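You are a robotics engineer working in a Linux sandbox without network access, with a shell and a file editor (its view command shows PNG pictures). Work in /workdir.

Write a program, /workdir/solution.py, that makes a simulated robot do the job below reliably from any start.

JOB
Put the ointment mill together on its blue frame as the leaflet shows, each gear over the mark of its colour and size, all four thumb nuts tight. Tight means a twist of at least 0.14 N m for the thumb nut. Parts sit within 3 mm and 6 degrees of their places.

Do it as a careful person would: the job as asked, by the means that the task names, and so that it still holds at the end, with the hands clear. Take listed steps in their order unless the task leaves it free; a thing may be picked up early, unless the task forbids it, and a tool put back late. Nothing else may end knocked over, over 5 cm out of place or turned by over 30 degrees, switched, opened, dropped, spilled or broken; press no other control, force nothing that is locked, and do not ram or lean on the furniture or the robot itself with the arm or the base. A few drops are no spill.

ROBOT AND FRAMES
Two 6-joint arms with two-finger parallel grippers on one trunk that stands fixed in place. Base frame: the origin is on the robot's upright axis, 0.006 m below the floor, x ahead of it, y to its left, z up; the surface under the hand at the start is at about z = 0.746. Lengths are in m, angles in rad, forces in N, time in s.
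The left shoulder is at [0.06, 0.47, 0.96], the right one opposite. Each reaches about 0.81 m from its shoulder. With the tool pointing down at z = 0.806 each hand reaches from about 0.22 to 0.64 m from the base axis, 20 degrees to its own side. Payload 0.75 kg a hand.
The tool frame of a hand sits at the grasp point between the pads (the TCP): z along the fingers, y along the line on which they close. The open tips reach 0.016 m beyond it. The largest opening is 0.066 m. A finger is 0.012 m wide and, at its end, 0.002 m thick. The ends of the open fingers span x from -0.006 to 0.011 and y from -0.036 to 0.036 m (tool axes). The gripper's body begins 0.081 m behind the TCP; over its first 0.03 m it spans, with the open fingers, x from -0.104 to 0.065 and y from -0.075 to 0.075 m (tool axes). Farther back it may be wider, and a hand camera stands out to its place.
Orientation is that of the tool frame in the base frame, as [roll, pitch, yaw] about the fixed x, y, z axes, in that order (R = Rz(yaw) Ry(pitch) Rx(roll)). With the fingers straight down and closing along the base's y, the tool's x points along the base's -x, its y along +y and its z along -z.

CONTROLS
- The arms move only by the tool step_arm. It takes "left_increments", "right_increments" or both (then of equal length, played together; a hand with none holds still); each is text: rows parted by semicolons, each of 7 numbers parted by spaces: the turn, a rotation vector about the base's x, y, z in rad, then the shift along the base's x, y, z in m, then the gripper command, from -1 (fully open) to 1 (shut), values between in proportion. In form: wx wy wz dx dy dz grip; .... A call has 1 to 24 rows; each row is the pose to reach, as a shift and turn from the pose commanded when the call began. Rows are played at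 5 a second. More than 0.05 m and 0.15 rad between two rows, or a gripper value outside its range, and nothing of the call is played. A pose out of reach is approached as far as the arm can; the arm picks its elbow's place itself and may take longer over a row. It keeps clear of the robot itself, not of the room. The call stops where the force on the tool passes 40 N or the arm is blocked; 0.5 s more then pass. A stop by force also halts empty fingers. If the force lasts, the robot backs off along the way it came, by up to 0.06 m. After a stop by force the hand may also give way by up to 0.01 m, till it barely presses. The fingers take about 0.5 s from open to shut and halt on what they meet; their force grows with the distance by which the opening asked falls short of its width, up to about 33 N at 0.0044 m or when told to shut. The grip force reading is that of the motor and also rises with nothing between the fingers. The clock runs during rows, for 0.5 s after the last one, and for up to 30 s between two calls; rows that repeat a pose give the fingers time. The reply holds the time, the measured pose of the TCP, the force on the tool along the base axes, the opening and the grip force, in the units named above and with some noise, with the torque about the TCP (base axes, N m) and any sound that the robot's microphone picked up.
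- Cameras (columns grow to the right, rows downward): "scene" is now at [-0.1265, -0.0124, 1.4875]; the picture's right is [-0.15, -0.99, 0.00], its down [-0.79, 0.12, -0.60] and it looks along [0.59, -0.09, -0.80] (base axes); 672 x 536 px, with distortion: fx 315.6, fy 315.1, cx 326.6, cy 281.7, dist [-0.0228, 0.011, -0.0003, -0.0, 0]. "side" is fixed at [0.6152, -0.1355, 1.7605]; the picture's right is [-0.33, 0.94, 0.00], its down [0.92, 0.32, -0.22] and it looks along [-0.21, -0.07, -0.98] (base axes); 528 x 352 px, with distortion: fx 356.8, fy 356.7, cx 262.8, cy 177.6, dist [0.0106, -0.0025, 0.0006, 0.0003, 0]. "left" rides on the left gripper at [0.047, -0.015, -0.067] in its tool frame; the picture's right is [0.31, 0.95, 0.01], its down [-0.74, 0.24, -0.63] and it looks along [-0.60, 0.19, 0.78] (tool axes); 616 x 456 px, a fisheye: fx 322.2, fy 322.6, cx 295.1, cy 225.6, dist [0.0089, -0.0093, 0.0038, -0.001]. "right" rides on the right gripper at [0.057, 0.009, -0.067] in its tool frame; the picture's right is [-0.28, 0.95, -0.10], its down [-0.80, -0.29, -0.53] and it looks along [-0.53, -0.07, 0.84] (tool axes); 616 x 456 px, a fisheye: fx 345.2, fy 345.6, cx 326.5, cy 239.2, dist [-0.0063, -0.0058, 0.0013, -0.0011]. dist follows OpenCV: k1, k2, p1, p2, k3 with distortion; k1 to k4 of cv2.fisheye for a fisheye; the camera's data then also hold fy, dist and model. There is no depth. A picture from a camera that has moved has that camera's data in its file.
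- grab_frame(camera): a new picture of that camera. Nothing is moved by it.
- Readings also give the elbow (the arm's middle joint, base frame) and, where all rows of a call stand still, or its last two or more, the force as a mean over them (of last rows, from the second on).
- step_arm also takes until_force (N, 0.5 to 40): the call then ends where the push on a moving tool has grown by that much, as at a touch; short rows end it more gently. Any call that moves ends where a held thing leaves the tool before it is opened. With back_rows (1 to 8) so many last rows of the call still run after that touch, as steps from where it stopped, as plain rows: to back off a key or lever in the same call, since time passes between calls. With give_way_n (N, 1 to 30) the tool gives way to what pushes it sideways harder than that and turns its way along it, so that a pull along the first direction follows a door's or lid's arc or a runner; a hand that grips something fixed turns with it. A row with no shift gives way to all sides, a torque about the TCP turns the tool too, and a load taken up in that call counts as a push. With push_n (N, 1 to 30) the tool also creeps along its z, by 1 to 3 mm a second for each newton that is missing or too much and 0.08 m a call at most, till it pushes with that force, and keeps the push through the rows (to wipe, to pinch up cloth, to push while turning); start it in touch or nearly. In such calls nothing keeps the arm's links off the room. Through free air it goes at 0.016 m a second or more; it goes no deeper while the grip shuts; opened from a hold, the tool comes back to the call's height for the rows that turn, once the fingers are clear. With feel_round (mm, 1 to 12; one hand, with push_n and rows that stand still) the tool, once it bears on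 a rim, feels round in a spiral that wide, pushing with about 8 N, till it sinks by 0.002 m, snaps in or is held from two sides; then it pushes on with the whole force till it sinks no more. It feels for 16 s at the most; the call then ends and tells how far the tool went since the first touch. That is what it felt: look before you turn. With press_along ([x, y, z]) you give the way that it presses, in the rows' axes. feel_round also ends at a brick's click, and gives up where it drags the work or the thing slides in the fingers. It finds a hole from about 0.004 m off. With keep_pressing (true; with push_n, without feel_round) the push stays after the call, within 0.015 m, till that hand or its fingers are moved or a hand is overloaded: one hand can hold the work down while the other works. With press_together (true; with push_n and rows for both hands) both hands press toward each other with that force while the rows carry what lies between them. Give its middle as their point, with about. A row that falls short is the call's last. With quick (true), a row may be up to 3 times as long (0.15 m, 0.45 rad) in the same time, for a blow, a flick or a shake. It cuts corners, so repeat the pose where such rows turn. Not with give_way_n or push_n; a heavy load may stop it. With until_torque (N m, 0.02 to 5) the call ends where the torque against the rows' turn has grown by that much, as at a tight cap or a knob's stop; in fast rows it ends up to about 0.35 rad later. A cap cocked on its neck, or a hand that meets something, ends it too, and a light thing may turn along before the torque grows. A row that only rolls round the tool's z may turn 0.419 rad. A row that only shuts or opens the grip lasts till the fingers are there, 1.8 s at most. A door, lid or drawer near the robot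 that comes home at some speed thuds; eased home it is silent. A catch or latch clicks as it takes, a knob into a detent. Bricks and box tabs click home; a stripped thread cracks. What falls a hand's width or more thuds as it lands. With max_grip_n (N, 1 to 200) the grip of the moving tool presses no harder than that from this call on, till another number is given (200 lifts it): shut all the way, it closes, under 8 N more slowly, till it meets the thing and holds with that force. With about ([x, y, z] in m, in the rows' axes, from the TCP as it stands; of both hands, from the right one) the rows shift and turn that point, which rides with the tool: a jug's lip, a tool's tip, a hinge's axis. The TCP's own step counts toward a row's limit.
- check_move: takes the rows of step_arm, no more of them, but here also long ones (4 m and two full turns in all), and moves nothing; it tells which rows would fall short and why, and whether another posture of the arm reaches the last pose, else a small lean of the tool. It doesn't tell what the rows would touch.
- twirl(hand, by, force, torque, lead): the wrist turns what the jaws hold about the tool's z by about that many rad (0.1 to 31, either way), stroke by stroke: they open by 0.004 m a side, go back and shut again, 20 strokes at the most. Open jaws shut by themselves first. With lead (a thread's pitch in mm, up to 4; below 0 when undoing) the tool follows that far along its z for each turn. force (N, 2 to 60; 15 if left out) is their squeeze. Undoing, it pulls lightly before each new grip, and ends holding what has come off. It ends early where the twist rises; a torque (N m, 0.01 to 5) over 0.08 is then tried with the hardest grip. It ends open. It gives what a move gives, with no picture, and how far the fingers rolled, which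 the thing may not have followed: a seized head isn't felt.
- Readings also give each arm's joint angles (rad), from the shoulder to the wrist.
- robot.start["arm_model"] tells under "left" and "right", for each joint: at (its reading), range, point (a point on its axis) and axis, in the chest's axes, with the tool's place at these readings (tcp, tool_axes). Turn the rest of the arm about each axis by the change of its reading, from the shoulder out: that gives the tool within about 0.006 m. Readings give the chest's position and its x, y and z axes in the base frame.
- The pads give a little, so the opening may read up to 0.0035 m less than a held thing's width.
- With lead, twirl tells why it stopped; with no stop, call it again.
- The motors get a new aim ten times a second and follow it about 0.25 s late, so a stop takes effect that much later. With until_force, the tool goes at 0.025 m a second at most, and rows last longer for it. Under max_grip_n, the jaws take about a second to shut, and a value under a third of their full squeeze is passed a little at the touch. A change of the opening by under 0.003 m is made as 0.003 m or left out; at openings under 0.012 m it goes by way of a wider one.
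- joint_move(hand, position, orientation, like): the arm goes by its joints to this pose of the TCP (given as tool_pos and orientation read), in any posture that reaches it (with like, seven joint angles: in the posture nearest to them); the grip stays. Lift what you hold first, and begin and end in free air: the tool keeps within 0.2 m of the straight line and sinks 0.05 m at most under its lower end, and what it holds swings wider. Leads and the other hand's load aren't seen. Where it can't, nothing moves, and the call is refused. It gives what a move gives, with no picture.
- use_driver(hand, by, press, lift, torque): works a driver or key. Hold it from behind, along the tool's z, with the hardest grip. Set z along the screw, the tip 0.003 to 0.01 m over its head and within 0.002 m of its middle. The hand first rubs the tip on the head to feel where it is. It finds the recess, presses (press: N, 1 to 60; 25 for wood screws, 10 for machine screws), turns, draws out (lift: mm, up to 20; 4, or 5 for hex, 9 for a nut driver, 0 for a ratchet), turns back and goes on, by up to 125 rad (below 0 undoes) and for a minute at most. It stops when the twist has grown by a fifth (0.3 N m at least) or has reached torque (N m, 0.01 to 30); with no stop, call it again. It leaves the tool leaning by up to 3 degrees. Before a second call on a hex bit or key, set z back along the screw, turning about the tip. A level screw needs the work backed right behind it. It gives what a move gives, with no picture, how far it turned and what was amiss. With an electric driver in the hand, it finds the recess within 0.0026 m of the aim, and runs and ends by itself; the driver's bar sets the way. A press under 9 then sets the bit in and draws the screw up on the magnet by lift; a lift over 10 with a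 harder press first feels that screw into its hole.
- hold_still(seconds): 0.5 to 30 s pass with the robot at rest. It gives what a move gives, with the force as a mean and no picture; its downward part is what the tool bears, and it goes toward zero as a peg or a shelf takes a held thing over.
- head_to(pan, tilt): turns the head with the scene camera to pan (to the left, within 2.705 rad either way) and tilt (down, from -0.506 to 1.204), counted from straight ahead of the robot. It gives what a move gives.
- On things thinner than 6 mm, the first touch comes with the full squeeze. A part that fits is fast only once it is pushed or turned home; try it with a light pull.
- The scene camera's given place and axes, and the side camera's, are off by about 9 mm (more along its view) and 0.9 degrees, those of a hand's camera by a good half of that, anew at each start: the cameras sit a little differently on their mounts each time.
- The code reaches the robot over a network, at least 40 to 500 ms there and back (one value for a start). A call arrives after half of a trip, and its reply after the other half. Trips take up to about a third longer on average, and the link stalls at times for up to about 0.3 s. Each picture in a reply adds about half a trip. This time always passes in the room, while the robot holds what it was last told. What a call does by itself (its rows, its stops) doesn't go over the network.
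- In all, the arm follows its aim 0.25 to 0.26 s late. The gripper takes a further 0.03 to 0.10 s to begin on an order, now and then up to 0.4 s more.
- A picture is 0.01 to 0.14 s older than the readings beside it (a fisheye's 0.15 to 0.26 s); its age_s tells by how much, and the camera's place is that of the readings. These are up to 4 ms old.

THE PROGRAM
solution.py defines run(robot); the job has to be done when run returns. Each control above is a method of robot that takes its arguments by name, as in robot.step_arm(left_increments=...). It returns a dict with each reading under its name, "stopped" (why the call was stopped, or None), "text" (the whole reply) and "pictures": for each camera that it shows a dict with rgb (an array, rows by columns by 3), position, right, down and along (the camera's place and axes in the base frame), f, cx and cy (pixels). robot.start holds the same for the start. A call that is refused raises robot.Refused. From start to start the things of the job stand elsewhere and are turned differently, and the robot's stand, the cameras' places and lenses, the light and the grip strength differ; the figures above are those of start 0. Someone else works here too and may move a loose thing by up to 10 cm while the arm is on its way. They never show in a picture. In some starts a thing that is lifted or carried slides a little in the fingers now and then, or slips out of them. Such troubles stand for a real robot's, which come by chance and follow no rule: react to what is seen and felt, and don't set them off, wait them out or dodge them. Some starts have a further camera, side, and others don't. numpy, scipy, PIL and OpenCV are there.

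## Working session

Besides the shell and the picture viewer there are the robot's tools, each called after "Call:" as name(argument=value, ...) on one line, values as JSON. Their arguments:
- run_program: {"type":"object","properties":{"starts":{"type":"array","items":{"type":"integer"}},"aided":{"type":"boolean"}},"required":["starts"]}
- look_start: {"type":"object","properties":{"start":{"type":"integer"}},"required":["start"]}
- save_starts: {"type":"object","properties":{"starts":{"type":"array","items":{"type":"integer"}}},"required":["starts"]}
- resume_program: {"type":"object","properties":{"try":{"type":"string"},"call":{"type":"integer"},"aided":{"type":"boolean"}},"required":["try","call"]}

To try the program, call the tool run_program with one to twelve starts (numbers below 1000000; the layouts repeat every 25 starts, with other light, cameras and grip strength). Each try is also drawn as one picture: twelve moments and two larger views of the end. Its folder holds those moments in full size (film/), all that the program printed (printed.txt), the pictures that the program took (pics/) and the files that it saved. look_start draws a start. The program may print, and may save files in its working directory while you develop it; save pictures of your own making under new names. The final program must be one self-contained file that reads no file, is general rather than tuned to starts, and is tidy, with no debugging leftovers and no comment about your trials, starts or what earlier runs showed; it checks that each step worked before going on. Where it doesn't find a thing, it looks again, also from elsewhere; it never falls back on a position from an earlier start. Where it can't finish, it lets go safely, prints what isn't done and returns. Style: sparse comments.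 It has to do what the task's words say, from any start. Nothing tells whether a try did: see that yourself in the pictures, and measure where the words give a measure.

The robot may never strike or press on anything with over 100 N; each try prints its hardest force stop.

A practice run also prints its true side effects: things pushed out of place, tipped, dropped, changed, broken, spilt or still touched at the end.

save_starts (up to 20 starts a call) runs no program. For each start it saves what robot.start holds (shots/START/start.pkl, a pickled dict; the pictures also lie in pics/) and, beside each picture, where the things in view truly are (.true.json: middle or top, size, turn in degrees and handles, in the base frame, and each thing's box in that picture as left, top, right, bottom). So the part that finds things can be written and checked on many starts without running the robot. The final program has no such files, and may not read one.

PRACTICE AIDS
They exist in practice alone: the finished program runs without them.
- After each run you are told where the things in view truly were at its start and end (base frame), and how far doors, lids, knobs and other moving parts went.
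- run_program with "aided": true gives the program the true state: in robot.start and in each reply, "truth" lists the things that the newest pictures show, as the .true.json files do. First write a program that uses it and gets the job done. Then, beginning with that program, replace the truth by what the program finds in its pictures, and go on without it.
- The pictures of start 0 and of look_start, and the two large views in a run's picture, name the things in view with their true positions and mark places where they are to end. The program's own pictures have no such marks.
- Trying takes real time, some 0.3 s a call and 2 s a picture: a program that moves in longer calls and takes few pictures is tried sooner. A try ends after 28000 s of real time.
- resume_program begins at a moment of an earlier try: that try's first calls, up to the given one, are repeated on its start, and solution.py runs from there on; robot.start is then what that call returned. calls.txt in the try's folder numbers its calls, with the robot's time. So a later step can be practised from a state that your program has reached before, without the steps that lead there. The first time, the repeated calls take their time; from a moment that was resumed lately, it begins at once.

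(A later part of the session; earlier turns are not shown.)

```bash
cd /workdir && cat src/l_job.py
```

```text
# ---------------------------------------------------------------- the job

class Assembly(Handler):
    """The steps of the leaflet."""

    def __init__(self, robot):
        super().__init__(robot)
        self.frame_way = []

    def persist(self, step, *arguments, tries=7):
        for _ in range(tries - 1):
            try:
                return step(*arguments)
            except Trouble as trouble:
                self.recover(trouble)
        return step(*arguments)

    def recover(self, trouble):
        """Empties the hands and finds again what was lost."""
        lost = [trouble.part]
        for arm in self.arms:
            self.plan.failures.append((arm, arm.hand.T))
            lost.append(self.let_go(arm))
        if self.world.frame in lost:
            self.regain_frame()
        for part in self.world.parts[:]:
            if part in lost:
                self.regain(part)

    def let_go(self, arm):
        """Puts down what the hand holds and takes the hand into free air; gives that part if its place is in doubt."""
        part, world = arm.load, self.world
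        if part and arm.holding:
            with part.supposed(part.origin):
                carry = self.plan.ferry(part, [world.frame.solid()], [arm], [part.carry.grasp])
            with contextlib.suppress(Trouble):
                return self.set_down(part, carry.target if carry else part.origin)
        if arm.load and arm.holding:
            self.sink(arm, shifted(part.T, EZ * (world.height - part.solid().bottom)), 0)
        if arm.load:
            world.let_fall(part)
            arm.load = None
        if arm.grip == 0:
            arm.set_grip(min(WIDEST, max(arm.opening, arm.width) + 8 * MM))
        if part or not self.plan.in_air(self.plan.swept(arm, arm.q), world.solids()):
            self.back_off(arm)
        return part

    def put_aside(self, part, carry):
        self.pick(part, carry)
        self.set_down(part, carry.target)

    def clear_way(self, body, track, blockers):
        keep_out = [self.world.cradle.solid(self.world.cradle_home), self.world.frame.solid(self.frame_way[-1])]
        for part in blockers[:]:
            carry = self.plan.ferry(part, keep_out + [body.solid(T) for T in track])
            if carry:
                self.put_aside(part, carry)
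                blockers.remove(part)
        if blockers:
            raise Trouble(f"there is no way to move the {blockers[0].name}", blockers[0])

    def shift_cradle(self, track):
        """Slides the cradle by one of the rollers that lie in it."""
        world = self.world
        carry, handle = self.easiest(world.cradled, lambda part: track[-1] @ part.offset.value)
        if not carry:
            raise Trouble("the rollers are out of reach")
        self.slide(world.cradle, handle, [carry], track)
        world.doubt(world.cradle, 5 * MM, 4 * DEG)
        for roller in world.cradled:
            world.doubt(roller, 1.2 * MM, 0.7 * DEG)
        if not self.follow(world.cradle, world.cradled, [self.rig.look(carry.arm)]):
            raise Lost(handle)

    def least_bend(self, cradle):
        """How straight an elbow gets in fetching the rollers with the cradle at this pose; 0 where one can't be had."""
        world, bends = self.world, [FAIR_BEND]
        with world.frame.supposed(self.frame_way[-1]), world.cradle.supposed(cradle):
            for roller in world.cradled:
                carry = self.plan.best_carry(roller, [world.seat_pose(dict(STEPS)[roller.kind])])
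                bends.append(carry.arm.solve(roller.T @ self.plan.hold(carry.grasp))[2] if carry else 0.0)
        return min(bends)

    def draw_cradle(self, reach):
        """Draws the cradle in till its rollers are within that reach, or farther where that eases the elbow."""
        keep_out = [self.world.frame.solid(T) for T in self.frame_way]
        reaches = np.arange(max(reach, NEAR_REACH), NEAR_REACH - 0.02, -0.025)
        options = [self.plan.cradle_track(within, keep_out) for within in reaches]
        track, blockers = max(options, key=lambda option: round(self.least_bend(shifted(option[0][-1], EX * 8 * MM)), 1))
        self.clear_way(self.world.cradle, track, blockers)
        self.shift_cradle(track)

    def bring_rollers(self):
        """Draws the cradle nearer where a roller would be too heavy for the outstretched arm."""
        cradle, self.frame_way = self.world.cradle, self.plan.frame_track()[0]
        for kind in ROLLERS:
            self.search_table(kind)
        for _ in range(2):
            farthest = self.plan.roller_reach(cradle.T)
            if farthest > EASY_REACH + 0.015 or self.least_bend(cradle.T) < 0.8 * FAIR_BEND:
                self.draw_cradle(min(EASY_REACH, farthest - 0.02))

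    def return_cradle(self):
        cradle, home = self.world.cradle, self.world.cradle_home
        for _ in range(2):
            way = gap(home, cradle.T)[:3] * (1, 1, 0)
            if norm(way) > 0.035:
                short = 0.025 * (self.plan.roller_reach(home) > EASY_REACH)
                self.shift_cradle(line(cradle.T, shifted(cradle.T, way - capped(way, short)), 0.025))

    def bring_frame(self):
        """Slides the frame into easy reach, after clearing its way."""
        frame = self.world.frame
        for _ in range(4):
            if frame.T[0, 3] < 0.37 and np.isfinite(self.plan.work_strain(frame.T, 8 * MM)):
                return
            self.frame_way, blockers = self.plan.frame_track()
            self.clear_way(frame, self.frame_way, blockers)
            self.slide(frame, frame, *self.plan.stud_holds(self.frame_way))
            self.world.doubt(frame, 5 * MM, 3 * DEG)
            if not self.follow_mill([self.rig.look(arm) for arm in self.arms]):
                raise Lost(frame)
        raise Trouble("the frame doesn't come into reach")

    def easiest(self, parts, target_of):
        options = [(self.plan.best_carry(part, [target_of(part)]), part) for part in parts]
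        return min(options, key=lambda option: option[0].cost if option[0] else np.inf)

    def hand_on(self, parts, seat, limit):
        """Sets one of the parts, the uppermost first, down where it is easier to take to its seat."""
        for part in sorted(parts, key=lambda part: -part.solid().middle[2]):
            carry = self.plan.relay(part, self.world.seat_pose(seat), limit)
            if carry:
                self.put_aside(part, carry)
                return True
        return False

    def install(self, kind, seat):
        world = self.world
        self.search_table(kind)
        if kind in ROLLERS and [part.parent for part in world.loose(*ROLLERS)] == [world.cradle]:
            self.return_cradle()
        for _ in range(5):
            parts = [part for part in world.loose(kind) if part.parent is world.frame] or world.loose(kind)
            part, place = parts[0], world.place(parts[0], seat, parts[0].T).T
            if self.misfit(part, place) < 1:
                part.seat = seat
                return
            if kind in ROLLERS and part.jogs < 3 and norm(gap(part.T, place)[:3] * (4, 4, 1)) < 0.02:
                part.jogs += 1
                return self.jog(part, seat)
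            carry, part = self.easiest(parts, lambda part: world.seat_pose(seat))
            cost = carry.cost if carry else np.inf
            if cost > HARD and self.hand_on([part] if carry else parts, seat, cost / 2):
                continue
            if not carry:
                break
            self.pick(part, carry)
            return self.fit_in(part, seat)
        if part in world.cradled and self.plan.roller_reach(world.cradle.T) > NEAR_REACH:
            self.draw_cradle(self.plan.roller_reach(world.cradle.T) - 0.04)
        raise Trouble(f"the {kind.name} is out of reach", part)

    def tighten(self, nut):
        world, seat = self.world, nut.seat
        place = world.place(nut, seat, nut.T)
        with nut.supposed(place.T):
            carry = self.plan.best_carry(nut, [place.T], holds=[grasp for grasp in NUT.grasps if grasp.R[2, 2] < -0.999])
        if not carry:
            raise Trouble("a thumb nut is out of reach")
        arm, spot = carry.arm, Node(place, pose(EZ * (0.027 - THREAD * world.size), carry.grasp.R))
        self.park(arm.other)
        arm.grip = self.plan.opening(carry.grasp)
        self.travel(arm, shifted(spot.T, EZ * 0.035))
        if not self.follow_mill([self.rig.look(arm)]):
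            raise Lost(world.frame)
        self.close_in(arm, spot.T)
        arm.relax()
        self.screw_down(nut, carry, spot.T[:3, 3], place.T[2, 3] - THREAD * world.size)
        self.back_off(arm)
        nut.tight = True
        nut.hang(world.frame, world.place(nut, seat, nut.T).T)
        views = [self.rig.look(arm)]
        self.follow_mill(views)
        self.check_seat(nut, seat, views)

    def complete(self, kind, seat):
        if not self.world.occupant(seat):
            self.install(kind, seat)
        if kind is NUT and not self.world.occupant(seat).tight:
            self.tighten(self.world.occupant(seat))

    def inspect(self):
        """Looks at the finished mill from both sides: the parts that only rest on it must still be in place."""
        for arm in self.arms:
            self.park(arm)
        views = [self.look_from(arm, T) for arm in self.arms
                 for T in self.plan.tour(arm, self.world.frame.T[:3, 3] + EZ * 0.06, 1)]
        self.follow_mill(views)
        for part in self.world.mill:
            if part.kind in (POT, CHUTE, GUARD, HOPPER):
                self.check_seat(part, part.seat, views)

    def build(self):
        for kind, seat in STEPS:
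            self.persist(self.complete, kind, seat)
        self.inspect()

    def assemble(self):
        self.survey()
        self.persist(self.bring_rollers)
        self.persist(self.bring_frame)
        self.persist(self.build, tries=2)

    def withdraw(self):
        for step in (self.let_go, self.park):
            for arm in self.arms:
                with contextlib.suppress(Trouble):
                    step(arm)

    def left_undone(self):
        for kind, seat in STEPS:
            part = self.world.occupant(seat)
            if not part or (kind is NUT and not part.tight):
                yield f"{'tighten' if part else 'fit'} the {kind.name}"


def run(robot):
    job = Assembly(robot)
    try:
        job.assemble()
    except Exception as trouble:
        print(f"Giving up: {trouble}.")
    job.withdraw()
    undone = ", ".join(job.left_undone())
    print(f"Not done: {undone}." if undone else "The mill is together and its four thumb nuts are tight.")
```

```bash
cd /workdir && cat src/k_hand.py
```

```text
# ---------------------------------------------------------------- taking hold and letting go

STROKE = 2.89


class Handler(Worker):
    """Picks, places, slides and turns things."""

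    def sight(self, arm, part, shift, turn):
        """Fits a part that lies before the hand."""
        self.world.doubt(part, shift, turn)
        twins = part.twins()
        if not self.world.track(part, [self.rig.look(arm)], 0.45, twins, 0.02):
            raise Lost(part)
        if len(twins) > 1 and norm(gap(part.T, twins[0])[3:]) > 20 * DEG:
            raise Trouble(f"the {part.name} lies another way round")

    def reach_for(self, part, carry):
        """Brings the open fingers to either side of the part."""
        arm, hold, opening = carry.arm, self.plan.hold(carry.grasp), self.plan.opening(carry.grasp)
        arm.grip, arm.endwise = min(WIDEST, opening + 0.02), part.toppled
        out = arm.way_out(part.T @ hold)
        self.travel(arm, shifted(part.T @ hold, out * 0.05))
        self.sight(arm, part, 4 * MM, 2 * DEG)
        arm.grip = opening
        arm.settle(arm.hand, shifted(part.T @ hold, out * 0.027), 2 * MM)
        self.sight(arm, part, 1.5 * MM, 1 * DEG)
        self.close_in(arm, part.T @ hold)

    @staticmethod
    def close_in(arm, T):
        for distance, within, tries in ((0.02, 1.2 * MM, 5), (0.009, 1.2 * MM, 1), (0, 0.9 * MM, 4), (0, 1.8 * MM, 4)):
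            arm.settle(arm.hand, shifted(T, arm.way_out(T) * distance), within, tries)
        if norm(gap(T, arm.hand.T)[:3]) > 4 * MM:
            raise Trouble(f"the {arm.name} hand's fingers don't get to their place")

    def shut(self, part, carry):
        carry.arm.width = carry.grasp.width * self.world.size
        carry.arm.set_grip(0.0)
        self.check_grip(carry.arm, part)

    @staticmethod
    def check_grip(arm, part):
        if not arm.holding:
            raise Lost(part)

    @staticmethod
    def back_off(arm):
        arm.rise(arm.way_out(arm.hand.T) * (0.05 if arm.endwise else 0.04))

    def take(self, part, carry):
        arm, hold = carry.arm, self.plan.hold(carry.grasp)
        self.reach_for(part, carry)
        self.shut(part, carry)
        part.origin, part.carry = part.T, carry
        off = gap(inv(hold) @ inv(part.T) @ arm.hand.T, np.eye(4)) * [1, 0, 1, 0, 1, 0]
        part.hang(arm.hand, arm.hand.T @ inv(hold @ nudged(np.eye(4), off)))
        arm.load, part.seat = part, None

    def pick(self, part, carry):
        arm = carry.arm
        self.take(part, carry)
        arm.rise(EZ * 0.022)
        view = self.rig.look(arm)
        self.check_grip(arm, part)
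        self.follow_load(arm, [view])

    def watch(self, arm, eyes):
        self.check_grip(arm, arm.load)
        views = [self.rig.look(eye) for eye in eyes]
        if not self.follow_mill(views):
            raise Lost(self.world.frame)
        if not self.follow_load(arm, views):
            raise Lost(arm.load)

    @staticmethod
    def sink(arm, target, floor, patience=3):
        """Lowers the load, kept over the target, till it is down to `floor` or rests; gives the height left."""
        part, bias = arm.load, arm.bias
        heights = [np.inf] * patience + [part.T[2, 3] - target[2, 3]]
        while floor < heights[-1] < heights[-1 - patience] - 1.5 * MM:
            step = gap(target, part.T)
            step[2] = -np.clip(heights[-1] - max(floor, 0), 2.5 * MM, 4.5 * MM)
            free = arm.steer(step, part.T[:3, 3])
            heights.append(part.T[2, 3] - target[2, 3])
            if not free:
                break
        arm.bias = bias
        return heights[-1]

    def insert(self, part, place, eyes):
        """Dips the held part into its place, each time a little to another side, till it goes in."""
        arm, drop, entry = part.carry.arm, part.carry.drop, part.kind.entry * self.world.size
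        for attempt in range(15):
            if attempt % 3 == 0 or norm(gap(part.T, place.T)[3:5]) > 4 * DEG:
                arm.settle(part, shifted(place.T, EZ * (entry + 6 * MM)), 1.2 * MM)
                self.watch(arm, eyes)
            aside = 0.45 * MM * np.sqrt(max(0, attempt - 1)) * rot(EZ * 2.4 * attempt)[0]
            arm.settle(part, shifted(place.T, aside + EZ * (entry + 3 * MM)), 0.6 * MM, 5)
            height = self.sink(arm, shifted(place.T, aside), drop + MM if drop else -3 * MM, 3 + attempt // 5)
            self.check_grip(arm, part)
            if height < drop + min(2.5 * MM, entry * (0.62 if attempt else 0.5)):
                self.watch(arm, eyes)
                if self.misfit(part, shifted(place.T, EZ * np.clip(height, 0, drop))) < 1:
                    return
            low = part.T
            arm.settle(part, shifted(low, EZ * max(entry + 4 * MM - height, 3 * MM)), 1.5 * MM, 4)
            # A nut that doesn't come up again has caught its thread.
            if part.kind is NUT and height < entry and part.T[2, 3] < low[2, 3] + 1.5 * MM:
                return
        raise Trouble(f"the {part.name} doesn't go home")

    @staticmethod
    def misfit(part, target):
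        """How far a part is from a pose, as a share of what may be allowed."""
        error = gap(part.T, target)
        error[5] *= part.kind.turns < 3
        return max(norm(error[:3]) / (2.7 * MM), norm(error[3:]) / (4 * DEG))

    def release(self, part, parent, T):
        arm, grasp, obstacles = part.carry.arm, part.carry.grasp, self.world.solids(part)
        plays = [play for play in np.arange(3 * MM, grasp.play, MM)
                 if self.plan.grip_space(arm, arm.hand.T, self.plan.opening(grasp, play), obstacles) > MM]
        # A nut sits only a little way on its stud, so the hand must not spring up with it.
        arm.relax(4 * MM if part.kind is NUT else 0.0)
        arm.set_grip(self.plan.opening(grasp, max(plays, default=3 * MM)))
        part.hang(parent, T)
        arm.load = None
        self.back_off(arm)

    def set_down(self, part, target):
        """Puts the held part on the table, or a roller back into the cradle."""
        arm = part.carry.arm
        self.travel(arm, shifted(target, EZ * 0.02) @ inv(part.offset.value))
        self.follow_load(arm, [self.rig.look(arm)])
        arm.settle(part, shifted(target, EZ * 0.012), 1.5 * MM, 4)
        self.sink(arm, target, -MM)
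        rest = nudged(target, gap(part.T, target) * (1, 1, 0, 0, 0, 1))
        self.release(part, self.world.bearer(rest), rest)
        if part.toppled:
            self.regain(part)
        else:
            self.sight(arm, part, 3 * MM, 2 * DEG)

    def fit_in(self, part, seat):
        """Puts the held part into its place on the frame."""
        arm, place = part.carry.arm, self.world.place(part, seat, part.carry.target)
        gate = place.T @ pose(part.kind.gate)
        self.travel(arm, gate @ inv(part.offset.value))
        eyes = self.station(arm.other, part, [gate, place.T])
        self.watch(arm, eyes)
        self.insert(part, place, eyes)
        self.leave(part, seat, eyes)

    def jog(self, roller, seat):
        """Frees a roller that has stuck in its slots: lifts it a little, centres it and lets it slide down again."""
        place = self.world.place(roller, seat, roller.T).T
        with roller.supposed(place @ pose(roller.kind.gate)):
            carry = self.plan.best_carry(roller, [place])
        if not carry:
            raise Trouble(f"the {roller.name} is stuck out of reach")
        error, grasp = gap(roller.T, place), carry.grasp
        higher = grasp._replace(point=grasp.point + EZ * max(0, carry.drop - error[2]), play=6 * MM)
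        self.take(roller, carry._replace(grasp=higher))
        centred = pose(roller.T[:3, 3] - error[:3] * (1, 1, 0) + EZ * 4 * MM, place[:3, :3])
        carry.arm.rise(EZ * 4 * MM)
        self.check_grip(carry.arm, roller)
        carry.arm.settle(roller, centred, 0.6 * MM, 5)
        self.leave(roller, seat, [carry.arm])

    def leave(self, part, seat, eyes):
        self.release(part, self.world.frame, self.world.place(part, seat, part.T).T)
        views = [self.rig.look(eye) for eye in eyes]
        self.follow_mill(views)
        self.check_seat(part, seat, views)

    def check_seat(self, part, seat, views):
        part.seat = None
        self.world.doubt(part, 1.5 * MM, 1.5 * DEG)
        stuck = [shifted(part.T, EZ * 8 * MM)] if part.kind in ROLLERS else []
        if not self.world.track(part, views, 0.42, [part.T] + stuck):
            raise Lost(part)
        if self.misfit(part, self.world.place(part, seat, part.T).T) > 1:
            raise Trouble(f"the {part.name} doesn't sit right")
        part.seat = seat

    def slide(self, body, handle, carries, track):
        """Slides a body over the table by one hold on `handle`, or by two, which can also turn it."""
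        arms = [carry.arm for carry in carries]
        for carry in carries:
            self.reach_for(handle, carry)
            self.shut(handle, carry)
        start, hands, biases = body.T, np.array([arm.hand.T for arm in arms]), [arm.bias for arm in arms]
        first = hands[:, :3, 3]
        for T in track + track[-1:] * 5:
            error, moves = gap(T, body.T), {}
            if T is track[-1] and norm(error[:2]) < 7 * MM and abs(error[5]) < 3 * DEG:
                break
            step = error / max(1, norm(error[:2]) / 0.025, abs(error[5]) / 0.1)
            rows = 6 if min(arm.q[2] for arm in arms) > EASY_BEND else 9
            for arm, goal in zip(arms, nudged(body.T, step) @ inv(start) @ hands):
                shift = gap(goal, arm.hand.T)[:3] * (1, 1, 0)
                rising = arm.solve(shifted(arm.hand.T, shift))[1] < arm.q[1]
                aim = shifted(arm.aimed, EZ * (goal[2, 3] - arm.aimed[2, 3] + (9 * MM if rising else 0)))
                own = np.r_[shift, 0, 0, gap(goal, aim)[5]]
                moves[arm] = [arm.solve(nudged(aim, own * (i + 1) / rows)) for i in range(rows)]
            self.rig.play(moves)
            now = np.array([arm.hand.T[:3, 3] for arm in arms])
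            turn = swing(*[(points[-1] - points[0]) * (1, 1, 0) for points in (first, now)]) if arms[1:] else 0 * EZ
            body.hang(body.parent, shifted(turned(start, turn, first.mean(0)), (now - first).mean(0) * (1, 1, 0)))
            for arm in arms:
                self.check_grip(arm, handle)
        for arm, bias in zip(arms, biases):
            arm.bias = bias
            arm.relax()
        for carry in carries:
            carry.arm.set_grip(self.plan.opening(carry.grasp))
            self.back_off(carry.arm)

    @staticmethod
    def wring(arm, free):
        """One stroke, by short steps past the `free` angle; true where the nut has come tight."""
        start, opening, twists = arm.hand.T, arm.opening, [0.0] * 3
        while arm.aim[5] < STROKE:
            step = min(0.1 if max(twists[-3:]) > 0.6 * TIGHT else max(0.4, free), STROKE + 0.01 - arm.aim[5])
            arm.roll(arm.aim[5] + step)
            twists.append(arm.twist)
            free -= step
            # On a nut that turns no farther, weak fingers begin to roll off sideways.
            rolling_off = norm(gap(arm.hand.T, start)[:2]) > 4 * MM and arm.opening < opening - MM
            if rolling_off or (np.mean(twists[-3:]) > TIGHT and twists[-1] > TIGHT):
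                return max(twists) > TIGHT + 0.03
        return False

    def screw_down(self, nut, carry, spot, bottom):
        """Turns the nut stroke by stroke till it is tight, which is expected at the height `bottom`."""
        arm = carry.arm
        for stroke in range(13):
            goal = spot - EZ * min(stroke, 5) * 0.8 * MM
            # A raised hand goes on rising as it rolls, and would take a nut that hasn't caught its thread off the stud.
            if stroke and goal[2] > arm.hand.T[2, 3] + 3 * MM:
                arm.glide(0.7 * EZ * (goal - arm.hand.T[:3, 3]))
            arm.roll(-STROKE)
            error = np.minimum(goal - arm.hand.T[:3, 3], (1, 1, 0))
            if norm(error * (1, 1, 0.6)) > 1.8 * MM:
                arm.glide(0.7 * error)
            self.shut(nut, carry)
            level = arm.hand.T[2, 3]
            if not stroke:
                arm.glide(-EZ * 2 * MM)
            free = 2 * np.pi * ((nut.T[2, 3] - bottom) / PITCH - 1.2)
            nut.hang(nut.parent, shifted(nut.T, -EZ * PITCH * STROKE / np.pi))
            tight = self.wring(arm, free)
            for _ in range(0 if stroke else 4):
                if arm.hand.T[2, 3] > level + 0.8 * MM:
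                    arm.glide(-EZ * 3 * MM)
            arm.set_grip(self.plan.opening(carry.grasp))
            if tight:
                return
        raise Trouble("a thumb nut doesn't get tight")
```

```bash
cd /workdir && cat dev/wrap.py dev/s1.py; cat dev/tr.sh; cat dev/chk.py | head -60
```

```text
# ======== development wrapper: logging, overlays, checkpoints
import pickle, time, os, re, io, traceback, functools
np.set_printoptions(precision=1, suppress=True, linewidth=220)
_G = globals()
class D:
    n = 0; t = 0.0; depth = 0; truth = {}; job = None; out = None; pending = []; live = False; shares = []
def _names():
    N = {k: v for k, v in _G.items() if isinstance(v, (Shape, Kind)) or (isinstance(v, type) and v.__module__ == Shape.__module__)}
    N.update({k + '.shape': v.shape for k, v in list(N.items()) if isinstance(v, Kind)}); N.update({'F%d' % k: v for k, v in FINGERS.items()})
    return N
def dump(obj, f):
    ids = {id(v): k for k, v in _names().items()}
    class P(pickle.Pickler):
        def persistent_id(s, o): return 'robot' if isinstance(o, Proxy) else ids.get(id(o))
    with open(f, 'wb') as h: P(h).dump(obj)
def undump(f, robot=None):
    N = _names(); N['robot'] = robot
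    class U(pickle.Unpickler):
        def persistent_load(s, k): return N[k]
    return U(open(f, 'rb')).load()
_vi = View.__init__
def _vinit(s, picture, camera, blockers=()):
    _vi(s, picture, camera, blockers); s.meta = {k: v for k, v in picture.items() if k != 'rgb'}
    if D.live: D.pending.append(s)
def _vset(s, d):
    _vi(s, dict(d['meta'], rgb=cv2.imread(d['meta']['file'])[:, :, ::-1]), Node(None, d['T'])); s.__dict__.update(d)
def _vcopy(s):
    v = object.__new__(View); v.__dict__.update(s.__dict__); return v
View.__init__ = _vinit; View.__setstate__ = _vset; View.__copy__ = _vcopy
View.__getstate__ = lambda s: {k: getattr(s, k) for k in ('meta', 'camera', 'blockers', 'T')}
def L(*a):
    line_ = '%4d %5.0f ' % (D.n, D.t) + ' ' * D.depth + ' '.join(('%.2f' % x if isinstance(x, float) else str(x)) for x in a)
    if D.out: D.out.write(line_ + '\n'); D.out.flush()
    else: print(line_)
class Proxy:
    def __init__(s, r): s.r = r; s.start = r.start; s.Refused = r.Refused
    def __getattr__(s, name):
        def f(**kw):
            D.n += 1; rep = getattr(s.r, name)(**kw); D.t = rep.get('time_s', D.t)
            extra = ' | '.join(l for l in rep.get('text', '').split('\n') if l and not re.match(r'(left|right|chest|head|time_s|stops so far)[_ :]', l))[:300]
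            if extra and name != 'grab_frame': L('!!', name, extra)
            if name == 'grab_frame':
                p = rep['pictures'][kw['camera']]; p['file'] = os.path.abspath('raw/%04d_%s.png' % (D.n, kw['camera']))
                cv2.imwrite(p['file'], np.ascontiguousarray(p['rgb'][:, :, ::-1])); D.truth = rep.get('truth', []); pickle.dump(D.truth, open(p['file'][:-4] + '.truth', 'wb'))
            else:
                D.calls.write('%d %s %s\n' % (D.n, name, ' '.join('%s %s F%s tz%.2f q6 %.2f o%.1f/%.0f' % (h[0], np.array(rep[h + '_tool_pos']) * 1e3, np.array(rep[h + '_wrist_force']), rep[h + '_ft_torque'][2], rep[h + '_joint angles'][6], rep[h + '_opening'] * 1e3, rep[h + '_finger_force']) for h in HANDS if h + '_increments' in kw or kw.get('hand') == h) + ' '.join(' d%s' % (np.array(v.split(';')[-1].split(), float) * 1e3) for k, v in kw.items() if 'incr' in k))); D.calls.flush()
            return rep
        return f
def draw(v, bodies, sc=1.5):
    v.refresh(); al = list(bodies) + v.blockers
    im = cv2.resize(v.rgb[:, :, ::-1], None, fx=sc, fy=sc, interpolation=cv2.INTER_CUBIC); im = (255 * (im / 255.) ** 0.75).astype(np.uint8)
    for b in list(bodies) + v.blockers[:2]:
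        col = (0, 255, 0) if any(a.load is b for a in D.job.arms) else (255, 0, 255)
        for p in v.project(v.edges(b.solid(), [o.solid() for o in al if o is not b])[0]):
            cv2.circle(im, tuple(np.rint(((p + .5) * sc - .5) * 8).astype(int).tolist()), 6, col, -1, cv2.LINE_AA, 3)
    return im[::-1, ::-1].copy() if v.fisheye else im
def flush():
    for v in D.pending:
        if D.job.world.frame: cv2.imwrite(v.meta['file'].replace('raw/', 'ov/').replace('.png', '.jpg'), draw(v, D.job.world.bodies))
    D.pending = []
def told(x):
    if isinstance(x, Carry): return '<%s c%.1f lean%.0f drop%.0f>' % (x.arm.name, x.cost, np.arccos(np.clip(-x.grasp.R[2, 2], -1, 1)) / DEG, x.drop * 1e3)
    if isinstance(x, (Arm, Body, Kind)): return x.name
    if isinstance(x, np.ndarray) and x.shape == (4, 4): return '%s@%.0f' % (x[:3, 3] * 1e3, yaw_of(x) / DEG)
    if isinstance(x, (float, np.floating)): return '%.4f' % x
    if isinstance(x, (bool, np.bool_, int, str, Exception)) or x is None: return str(x)
    if isinstance(x, (list, tuple)) and len(x) < 5: return '(' + ','.join(told(y) for y in x) + ')'
    return '.'
def trace(cls, name, enter=True, after=None, save=False, ov=False):
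    if not hasattr(cls, name): return
    f = getattr(cls, name)
    @functools.wraps(f)
    def g(s, *a, **k):
        if enter: L(name, *[told(x) for x in a])
        if save and D.live: dump((D.job, a, k), 'st/%04d_%s.pkl' % (D.n, name))
        ctx = after(s, *a, **k) if after else None
        if ctx: next(ctx)
        D.depth += 1; t = time.process_time()
        try: r = f(s, *a, **k)
        except Trouble as e:
            if not hasattr(e, 'told'): L('TROUBLE', name, e); e.told = 1
            raise
        finally:
            D.depth -= 1
            if ov and D.live: flush()
        if ctx: L('=' + name, *ctx.send(r))
        if time.process_time() - t > 6 and cls in (Planner, World): L('slow', name, time.process_time() - t)
        return r
    setattr(cls, name, g)
def mmdeg(e): return np.r_[e[:3] * 1e3, e[3:] / DEG]
def true_of(part):
    C = [o for o in D.truth if o['name'].endswith(part.name)]
    if not C: return ''
    m = part.solid().middle; o = min(C, key=lambda o: norm(m - o['centre'])); return 'vs truth %s yaw %.0f/%.0f tilt %.0f/%s' % ((m - o['centre']) * 1e3, yaw_of(part.T) / DEG, o['yaw'], tilt_of(part.T) / DEG, o['tilt'])
def a_settle(s, rider, target, *a, **k):
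    n = D.n; r = yield; yield r, D.n - n, mmdeg(gap(rider.T, target)), 'b', np.rint(s.bias * 1e3).astype(int), 'q3 %.2f' % s.q[2]
def a_track(s, part, views, *a, **k):
    T = inv(views[0].camera.T) @ part.T; D.shares = []; r = yield; C = views[0].camera.T
    yield part.name, float(r), D.shares, 'moved', mmdeg(gap(part.T, C @ T)), true_of(part)
def a_mill(s, views, *a, **k):
    F = s.world.frame; T = [inv(v.camera.T) @ F.T @ pose((0, .03, .08)) for v in views]; D.shares = []; r = yield
    yield r, D.shares, *[mmdeg(gap(F.T @ pose((0, .03, .08)), v.camera.T @ t)) for v, t in zip(views, T)], true_of(F)
_sink = Handler.sink
def _sink2(arm, target, *a):
    n = D.n; r = _sink(arm, target, *a); L('=sink', D.n - n, mmdeg(gap(arm.load.T, target))); return r
Handler.sink = staticmethod(_sink2)
def a_ret(s, *a, **k):
    r = yield; yield [told(x) for x in a[:1]] + [told(r)]
def a_travel(s, arm, goal):
    r = yield; yield arm.name, told(goal), mmdeg(gap(arm.hand.T, goal))
def a_grip(s, opening):
    r = yield; yield s.name, opening * 1e3, s.opening * 1e3
def a_find(s, kind, *a, **k):
    r = yield; yield [kind.name] + [true_of(p) or told(p.T) for p in r]
_fit, _ps = fit, paint_share
def fit(*a, **k):
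    r = _fit(*a, **k); D.shares.append('%.2f/%d' % r); return r
def paint_share(*a, **k):
    r = _ps(*a, **k); D.shares.append('p%.2f' % r); return r
_mf = Handler.misfit
def _misfit(part, target):
    r = _mf(part, target); L('misfit', part.name, float(r), mmdeg(gap(inv(target) @ part.T, np.eye(4)))); return r
Handler.misfit = staticmethod(_misfit)
trace(Arm, 'settle', False, a_settle); trace(Arm, 'set_grip', False, a_grip); trace(World, 'track', False, a_track, save=True); trace(World, 'find', False, a_find, save=True)
trace(Worker, 'follow_mill', False, a_mill, save=True); trace(Worker, 'travel', False, a_travel)
def a_follow(s, base, bodies, views, *a):
    T = base.T; D.shares = []; r = yield; yield base.name, r, D.shares, mmdeg(gap(base.T, T))
_fo = Worker.follow; trace(Worker, 'follow', False, a_follow); _fo2 = Worker.follow; Worker.follow = lambda s, b, *a: (_fo if b is s.world.frame else _fo2)(s, b, *a)
trace(Worker, 'calibrate', save=True); trace(Worker, 'follow_load', False, ov=True)
for n_ in ('best_carry', 'ferry', 'relay', 'vantage', 'frame_track'): trace(Planner, n_, False, a_ret, save=True)
for n_ in 'survey search_table reach_for pick insert screw_down regain regain_frame let_go withdraw release set_down fit_in jog slide put_aside bring_rollers return_cradle bring_frame install recover tighten shift_cradle draw_cradle inspect'.split(): trace(Assembly, n_, ov=True)
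trace(Assembly, 'sight', False, ov=True)
def checkpoint(job, tag):
    job.rig.call('hold_still', seconds=0.5); dump(job, 'ck_%04d_%s.pkl' % (D.n, tag)); L('CHECKPOINT', tag)
_run = _G.get('run')
_ai, _ap = Assembly.__init__, Assembly.persist
def _ainit(s, robot): D.job = s; _ai(s, robot)
def _persist(s, step, *a, **k):
    n = D.n; r = _ap(s, step, *a, **k)
    if D.live and D.n > n: dump(s, 'ck_%04d_%s.pkl' % (D.n, step.__name__ + (str(STEPS.index(a)) if a else '')))
    return r
Assembly.__init__, Assembly.persist = _ainit, _persist
def run(robot):
    for d in ('raw', 'ov', 'st'): os.makedirs(d, exist_ok=True)
    D.out, D.calls, D.live = open('log.txt', 'w'), open('moves.txt', 'w'), True; D.truth = robot.start.get('truth', [])
    D.start = int(re.findall(r'start(\d+)', os.getcwd())[-1]); t0 = time.time()
    try: scenario(Proxy(robot))
    except Exception: s = traceback.format_exc(); L(s); print(s[-90:])
    try: flush(); dump(D.job, 'end.pkl')
    except Exception: pass
    print('calls', D.n, 'wall', round(time.time() - t0), 'cpu', round(time.process_time()), 'MB', __import__('resource').getrusage(0).ru_maxrss // 1024)
def resume(robot, pat):
    import glob
    f = sorted(glob.glob('/workdir/runs/' + pat))[0]; D.job = job = undump(f, robot); D.n = int(re.findall(r'ck_(\d+)', f)[0]); return job
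def scenario(robot):
    _run(robot)
#!/bin/sh
# tr.sh RUNPREFIX : troubles and stops
for d in /workdir/runs/$1*; do echo "== $(basename $d)"; grep -E "TROUBLE|!!|Traceback|regain" $d/log.txt | grep -v "joint_move" | sed 's/  */ /g; s/; the commanded pose is now the measured one//' | cut -c1-${2:-130} | head -${3:-14}; done
# lines: start | frame x y z yaw ; kind x y z yaw ; ...   (mm)
import sys,numpy as np
np.set_printoptions(precision=1,suppress=True,linewidth=200)
R={}
for l in open(sys.argv[1]):
    n,rest=l.split('|'); P=[p.split() for p in rest.split(';')]; F=np.array(P[0][1:],float)
    P=[(p[0],np.array(p[1:],float)) for p in P[1:]]
    N=np.array([p[:2] for k,p in P if k=='n']); s=np.linalg.norm(N-N.mean(0),axis=1).mean()/np.hypot(62,69)
    a=np.radians(F[3]); M=np.array([[np.cos(a),np.sin(a),0],[-np.sin(a),np.cos(a),0],[0,0,1]]); R[n]={}
    for k,p in P:
        q=M@(p[:3]-F[:3])/s; key=k+('+-'[int(q[0]<0)] if k in 'bgn' else '')+('rf'[int(q[1]<30)] if k=='n' else '')
        R[n][key]=np.r_[q,((p[3]-F[3]+90)%(180 if k=='h' else 360)-90) if len(p)>3 else 0,s]
med={k:np.median([r[k] for r in R.values()],0) for k in next(iter(R.values()))}
for k,v in med.items(): print(k,v[:4],end='; ')
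print()
for n,r in R.items():
    d={k:np.linalg.norm(r[k][:3]-med[k][:3])*r[k][4] for k in med}; k=max(d,key=d.get)
    print(n,len(r),'parts; worst',k,'%.1f mm'%d[k],'worst turn %.0f'%max(abs(r[k][3]-med[k][3]) for k in med),'nut heights',np.array([(r[k][2]-med[k][2]) for k in med if k[0]=='n']))
```

```bash
cd /workdir && sed -i 's/part.jogs < 3/part.jogs < 4/' src/l_job.py && cat src/*.py > tmp/final_045.py && dev/mk.sh s1 && tail -3 solution.py && df -h /workdir | tail -1
```

```text
    f = sorted(glob.glob('/workdir/runs/' + pat))[0]; D.job = job = undump(f, robot); D.n = int(re.findall(r'ck_(\d+)', f)[0]); return job
def scenario(robot):
    _run(robot)
/dev/vda        252G   28G   54G  34% /
```

Call:
run_program(starts=[284,291,292,293,294,295,296,297])

```text
start 284: the simulator could not run this start; take another

start 291: the simulator could not run this start; take another

start 292: the simulator could not run this start; take another

start 293: the simulator could not run this start; take another

start 294: the simulator could not run this start; take another

start 295: the simulator could not run this start; take another

start 296: the simulator could not run this start; take another

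start 297: the simulator could not run this start; take another
```

```bash
cd /workdir && ls -lt runs | head -12 && for d in runs/045*; do echo $d; ls $d | head -20; tail -3 $d/log.txt; done 2>&1 | head -60; free -m; nproc; uptime; ps aux --sort=-%mem | head -6 | cut -c1-200
```

```text
total 708
drwxr-xr-x 7 agent agent 4096 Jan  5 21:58 045_start291
drwxr-xr-x 7 agent agent 4096 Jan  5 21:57 045_start293
drwxr-xr-x 7 agent agent 4096 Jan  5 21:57 045_start296
drwxr-xr-x 7 agent agent 4096 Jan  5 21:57 045_start297
drwxr-xr-x 7 agent agent 4096 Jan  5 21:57 045_start292
drwxr-xr-x 7 agent agent 4096 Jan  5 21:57 045_start295
drwxr-xr-x 7 agent agent 4096 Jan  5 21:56 045_start294
drwxr-xr-x 7 agent agent 4096 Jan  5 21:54 045_start284
drwxr-xr-x 7 agent agent 4096 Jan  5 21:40 044_start281
drwxr-xr-x 7 agent agent 4096 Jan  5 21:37 043_start281
drwxr-xr-x 7 agent agent 4096 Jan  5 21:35 042_start281
runs/045_start284
ck_0082_bring_rollers.pkl
ck_0306_bring_frame.pkl
log.txt
moves.txt
ov
pics
printed.txt
raw
solution.py
st
 350   576  let_go right
 350   576  regain drive roller
 350   576   search_table drive roller
runs/045_start291
ck_0269_bring_rollers.pkl
ck_0313_bring_frame.pkl
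ck_0363_complete0.pkl
log.txt
moves.txt
ov
pics
printed.txt
raw
solution.py
st
 363   680  slow relay 13.65
 363   680  pick feed roller <left c5.5 lean31 drop14>
 363   680   reach_for feed roller <left c5.5 lean31 drop14>
runs/045_start292
ck_0104_bring_rollers.pkl
ck_0182_bring_frame.pkl
ck_0242_complete0.pkl
ck_0302_complete1.pkl
ck_0347_complete2.pkl
log.txt
moves.txt
ov
pics
printed.txt
raw
solution.py
st
 374   600     =track pot 0.79 ['0.82/200'] moved [ 0.1  0.   0.1  0.1 -0.   0. ] 
 378   606    =settle True 4 [ 0.2 -0.1 -0.4 -0.8 -0.  -0.1] b [  1 -26  -3   0  -3  -3] q3 0.62
 383   611    =sink 5 [ 0.1 -0.2  1.1 -0.8 -0.1  0.1]
runs/045_start293
ck_0106_bring_rollers.pkl
ck_0180_bring_frame.pkl
ck_0238_complete0.pkl
ck_0280_complete1.pkl
ck_0345_complete2.pkl
ck_0387_complete3.pkl
log.txt
moves.txt
ov
pics
printed.txt
raw
solution.py
               total        used        free      shared  buff/cache   available
Mem:            3984         446        2889          13         945        3538
Swap:              0           0           0
2
 22:00:25 up 1 day,  5:10,  0 users,  load average: 1.44, 2.87, 3.22
USER       PID %CPU %MEM    VSZ   RSS TTY      STAT START   TIME COMMAND
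root         1  0.6  0.3  67556 15716 ?        S<Ll Jan04  11:14 /process_api --firecracker-init --addr 0.0.0.0:2024 --max-ws-buffer-size 32768 --block-local-connections --log-vsock-port 5002 --contro
agent    27591  0.0  0.1   7112  4220 ?        R    22:00   0:00 ps aux --sort=-%mem
agent      451  0.0  0.0   6212  3672 ?        Ss   Jan04   0:01 bash /dev/fd/3
agent    27568  0.0  0.0   6212  3416 ?        S    22:00   0:00 bash /dev/fd/3
```

```bash
cd /workdir && for d in runs/045*; do echo "$d $(stat -c %y $d/moves.txt | cut -c12-19) $(tail -1 $d/moves.txt | cut -c1-30) | $(cat $d/printed.txt | tail -2 | cut -c1-200)"; done; dmesg 2>/dev/null | tail -5; dev/tr.sh 045; grep -n "" runs/045_start284/log.txt | tail -48 | cut -c1-190
```

```text
runs/045_start284 21:57:54 349 hold_still  | 
runs/045_start291 21:58:04 361 hold_still  | 
runs/045_start292 21:58:21 384 hold_still  | 
runs/045_start293 21:58:21 404 step_arm r [253.4 -67.1 84 | 
runs/045_start294 21:58:23 409 hold_still  | 
runs/045_start295 21:58:23 370 step_arm r [ 416.2 -195.8  | 
runs/045_start296 21:58:22 342 step_arm l [213.6 -31.4 79 | 
runs/045_start297 21:58:22 429 step_arm r [264.  -60.4 82 | 
== 045_start284
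 294 458 !! step_arm stopped in row 5 (left hand): the force on the tool passed its limit at 40 N (the readings are from after the
 327 504 !! step_arm stopped in row 9 (left hand): the held thing left the tool
 327 504 TROUBLE travel the drive roller is not where it was
 329 507 regain drive roller
 340 527 TROUBLE install the drive roller is out of reach
 340 527 regain drive roller
 350 576 TROUBLE install the drive roller is out of reach
 350 576 regain drive roller
== 045_start291
== 045_start292
 164 273 !! step_arm stopped in row 7 (left hand): the force on the tool passed its limit at 40 N (the readings are from after the
== 045_start293
== 045_start294
 362 573 TROUBLE sight the pot is not where it was
 362 573 regain pot
== 045_start295
== 045_start296
== 045_start297
2544: 350   576   =best_carry drive roller None
2545: 350   576   =best_carry drive roller None
2546: 350   576   =best_carry drive roller None
2547: 350   576   =best_carry drive roller None
2548: 350   576   =best_carry drive roller None
2549: 350   576   =best_carry drive roller None
2550: 350   576   =best_carry drive roller None
2551: 350   576   =best_carry drive roller None
2552: 350   576   =best_carry drive roller None
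2553: 350   576   =best_carry drive roller None
2554: 350   576   =best_carry drive roller None
2555: 350   576   =best_carry drive roller None
2556: 350   576   =best_carry drive roller None
2557: 350   576   =best_carry drive roller None
2558: 350   576   =best_carry drive roller None
2559: 350   576   =best_carry drive roller None
2560: 350   576   =best_carry drive roller None
2561: 350   576   =best_carry drive roller None
2562: 350   576   =best_carry drive roller None
2563: 350   576   =best_carry drive roller None
2564: 350   576   =best_carry drive roller None
2565: 350   576   =best_carry drive roller None
2566: 350   576   =best_carry drive roller None
2567: 350   576   =best_carry drive roller None
2568: 350   576   =best_carry drive roller None
2569: 350   576   =best_carry drive roller None
2570: 350   576   =best_carry drive roller None
2571: 350   576   =best_carry drive roller None
2572: 350   576   =best_carry drive roller None
2573: 350   576   =best_carry drive roller None
2574: 350   576   =best_carry drive roller None
2575: 350   576   =best_carry drive roller None
2576: 350   576   =best_carry drive roller None
2577: 350   576   =best_carry drive roller None
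2578: 350   576   =best_carry drive roller None
2579: 350   576   =best_carry drive roller None
2580: 350   576   =best_carry drive roller None
2581: 350   576   =best_carry drive roller None
2582: 350   576   =best_carry drive roller None
2583: 350   576   =best_carry drive roller None
2584: 350   576   =best_carry drive roller None
2585: 350   576  =relay drive roller None
2586: 350   576  TROUBLE install the drive roller is out of reach
2587: 350   576 recover the drive roller is out of reach
2588: 350   576  let_go left
2589: 350   576  let_go right
2590: 350   576  regain drive roller
2591: 350   576   search_table drive roller
```

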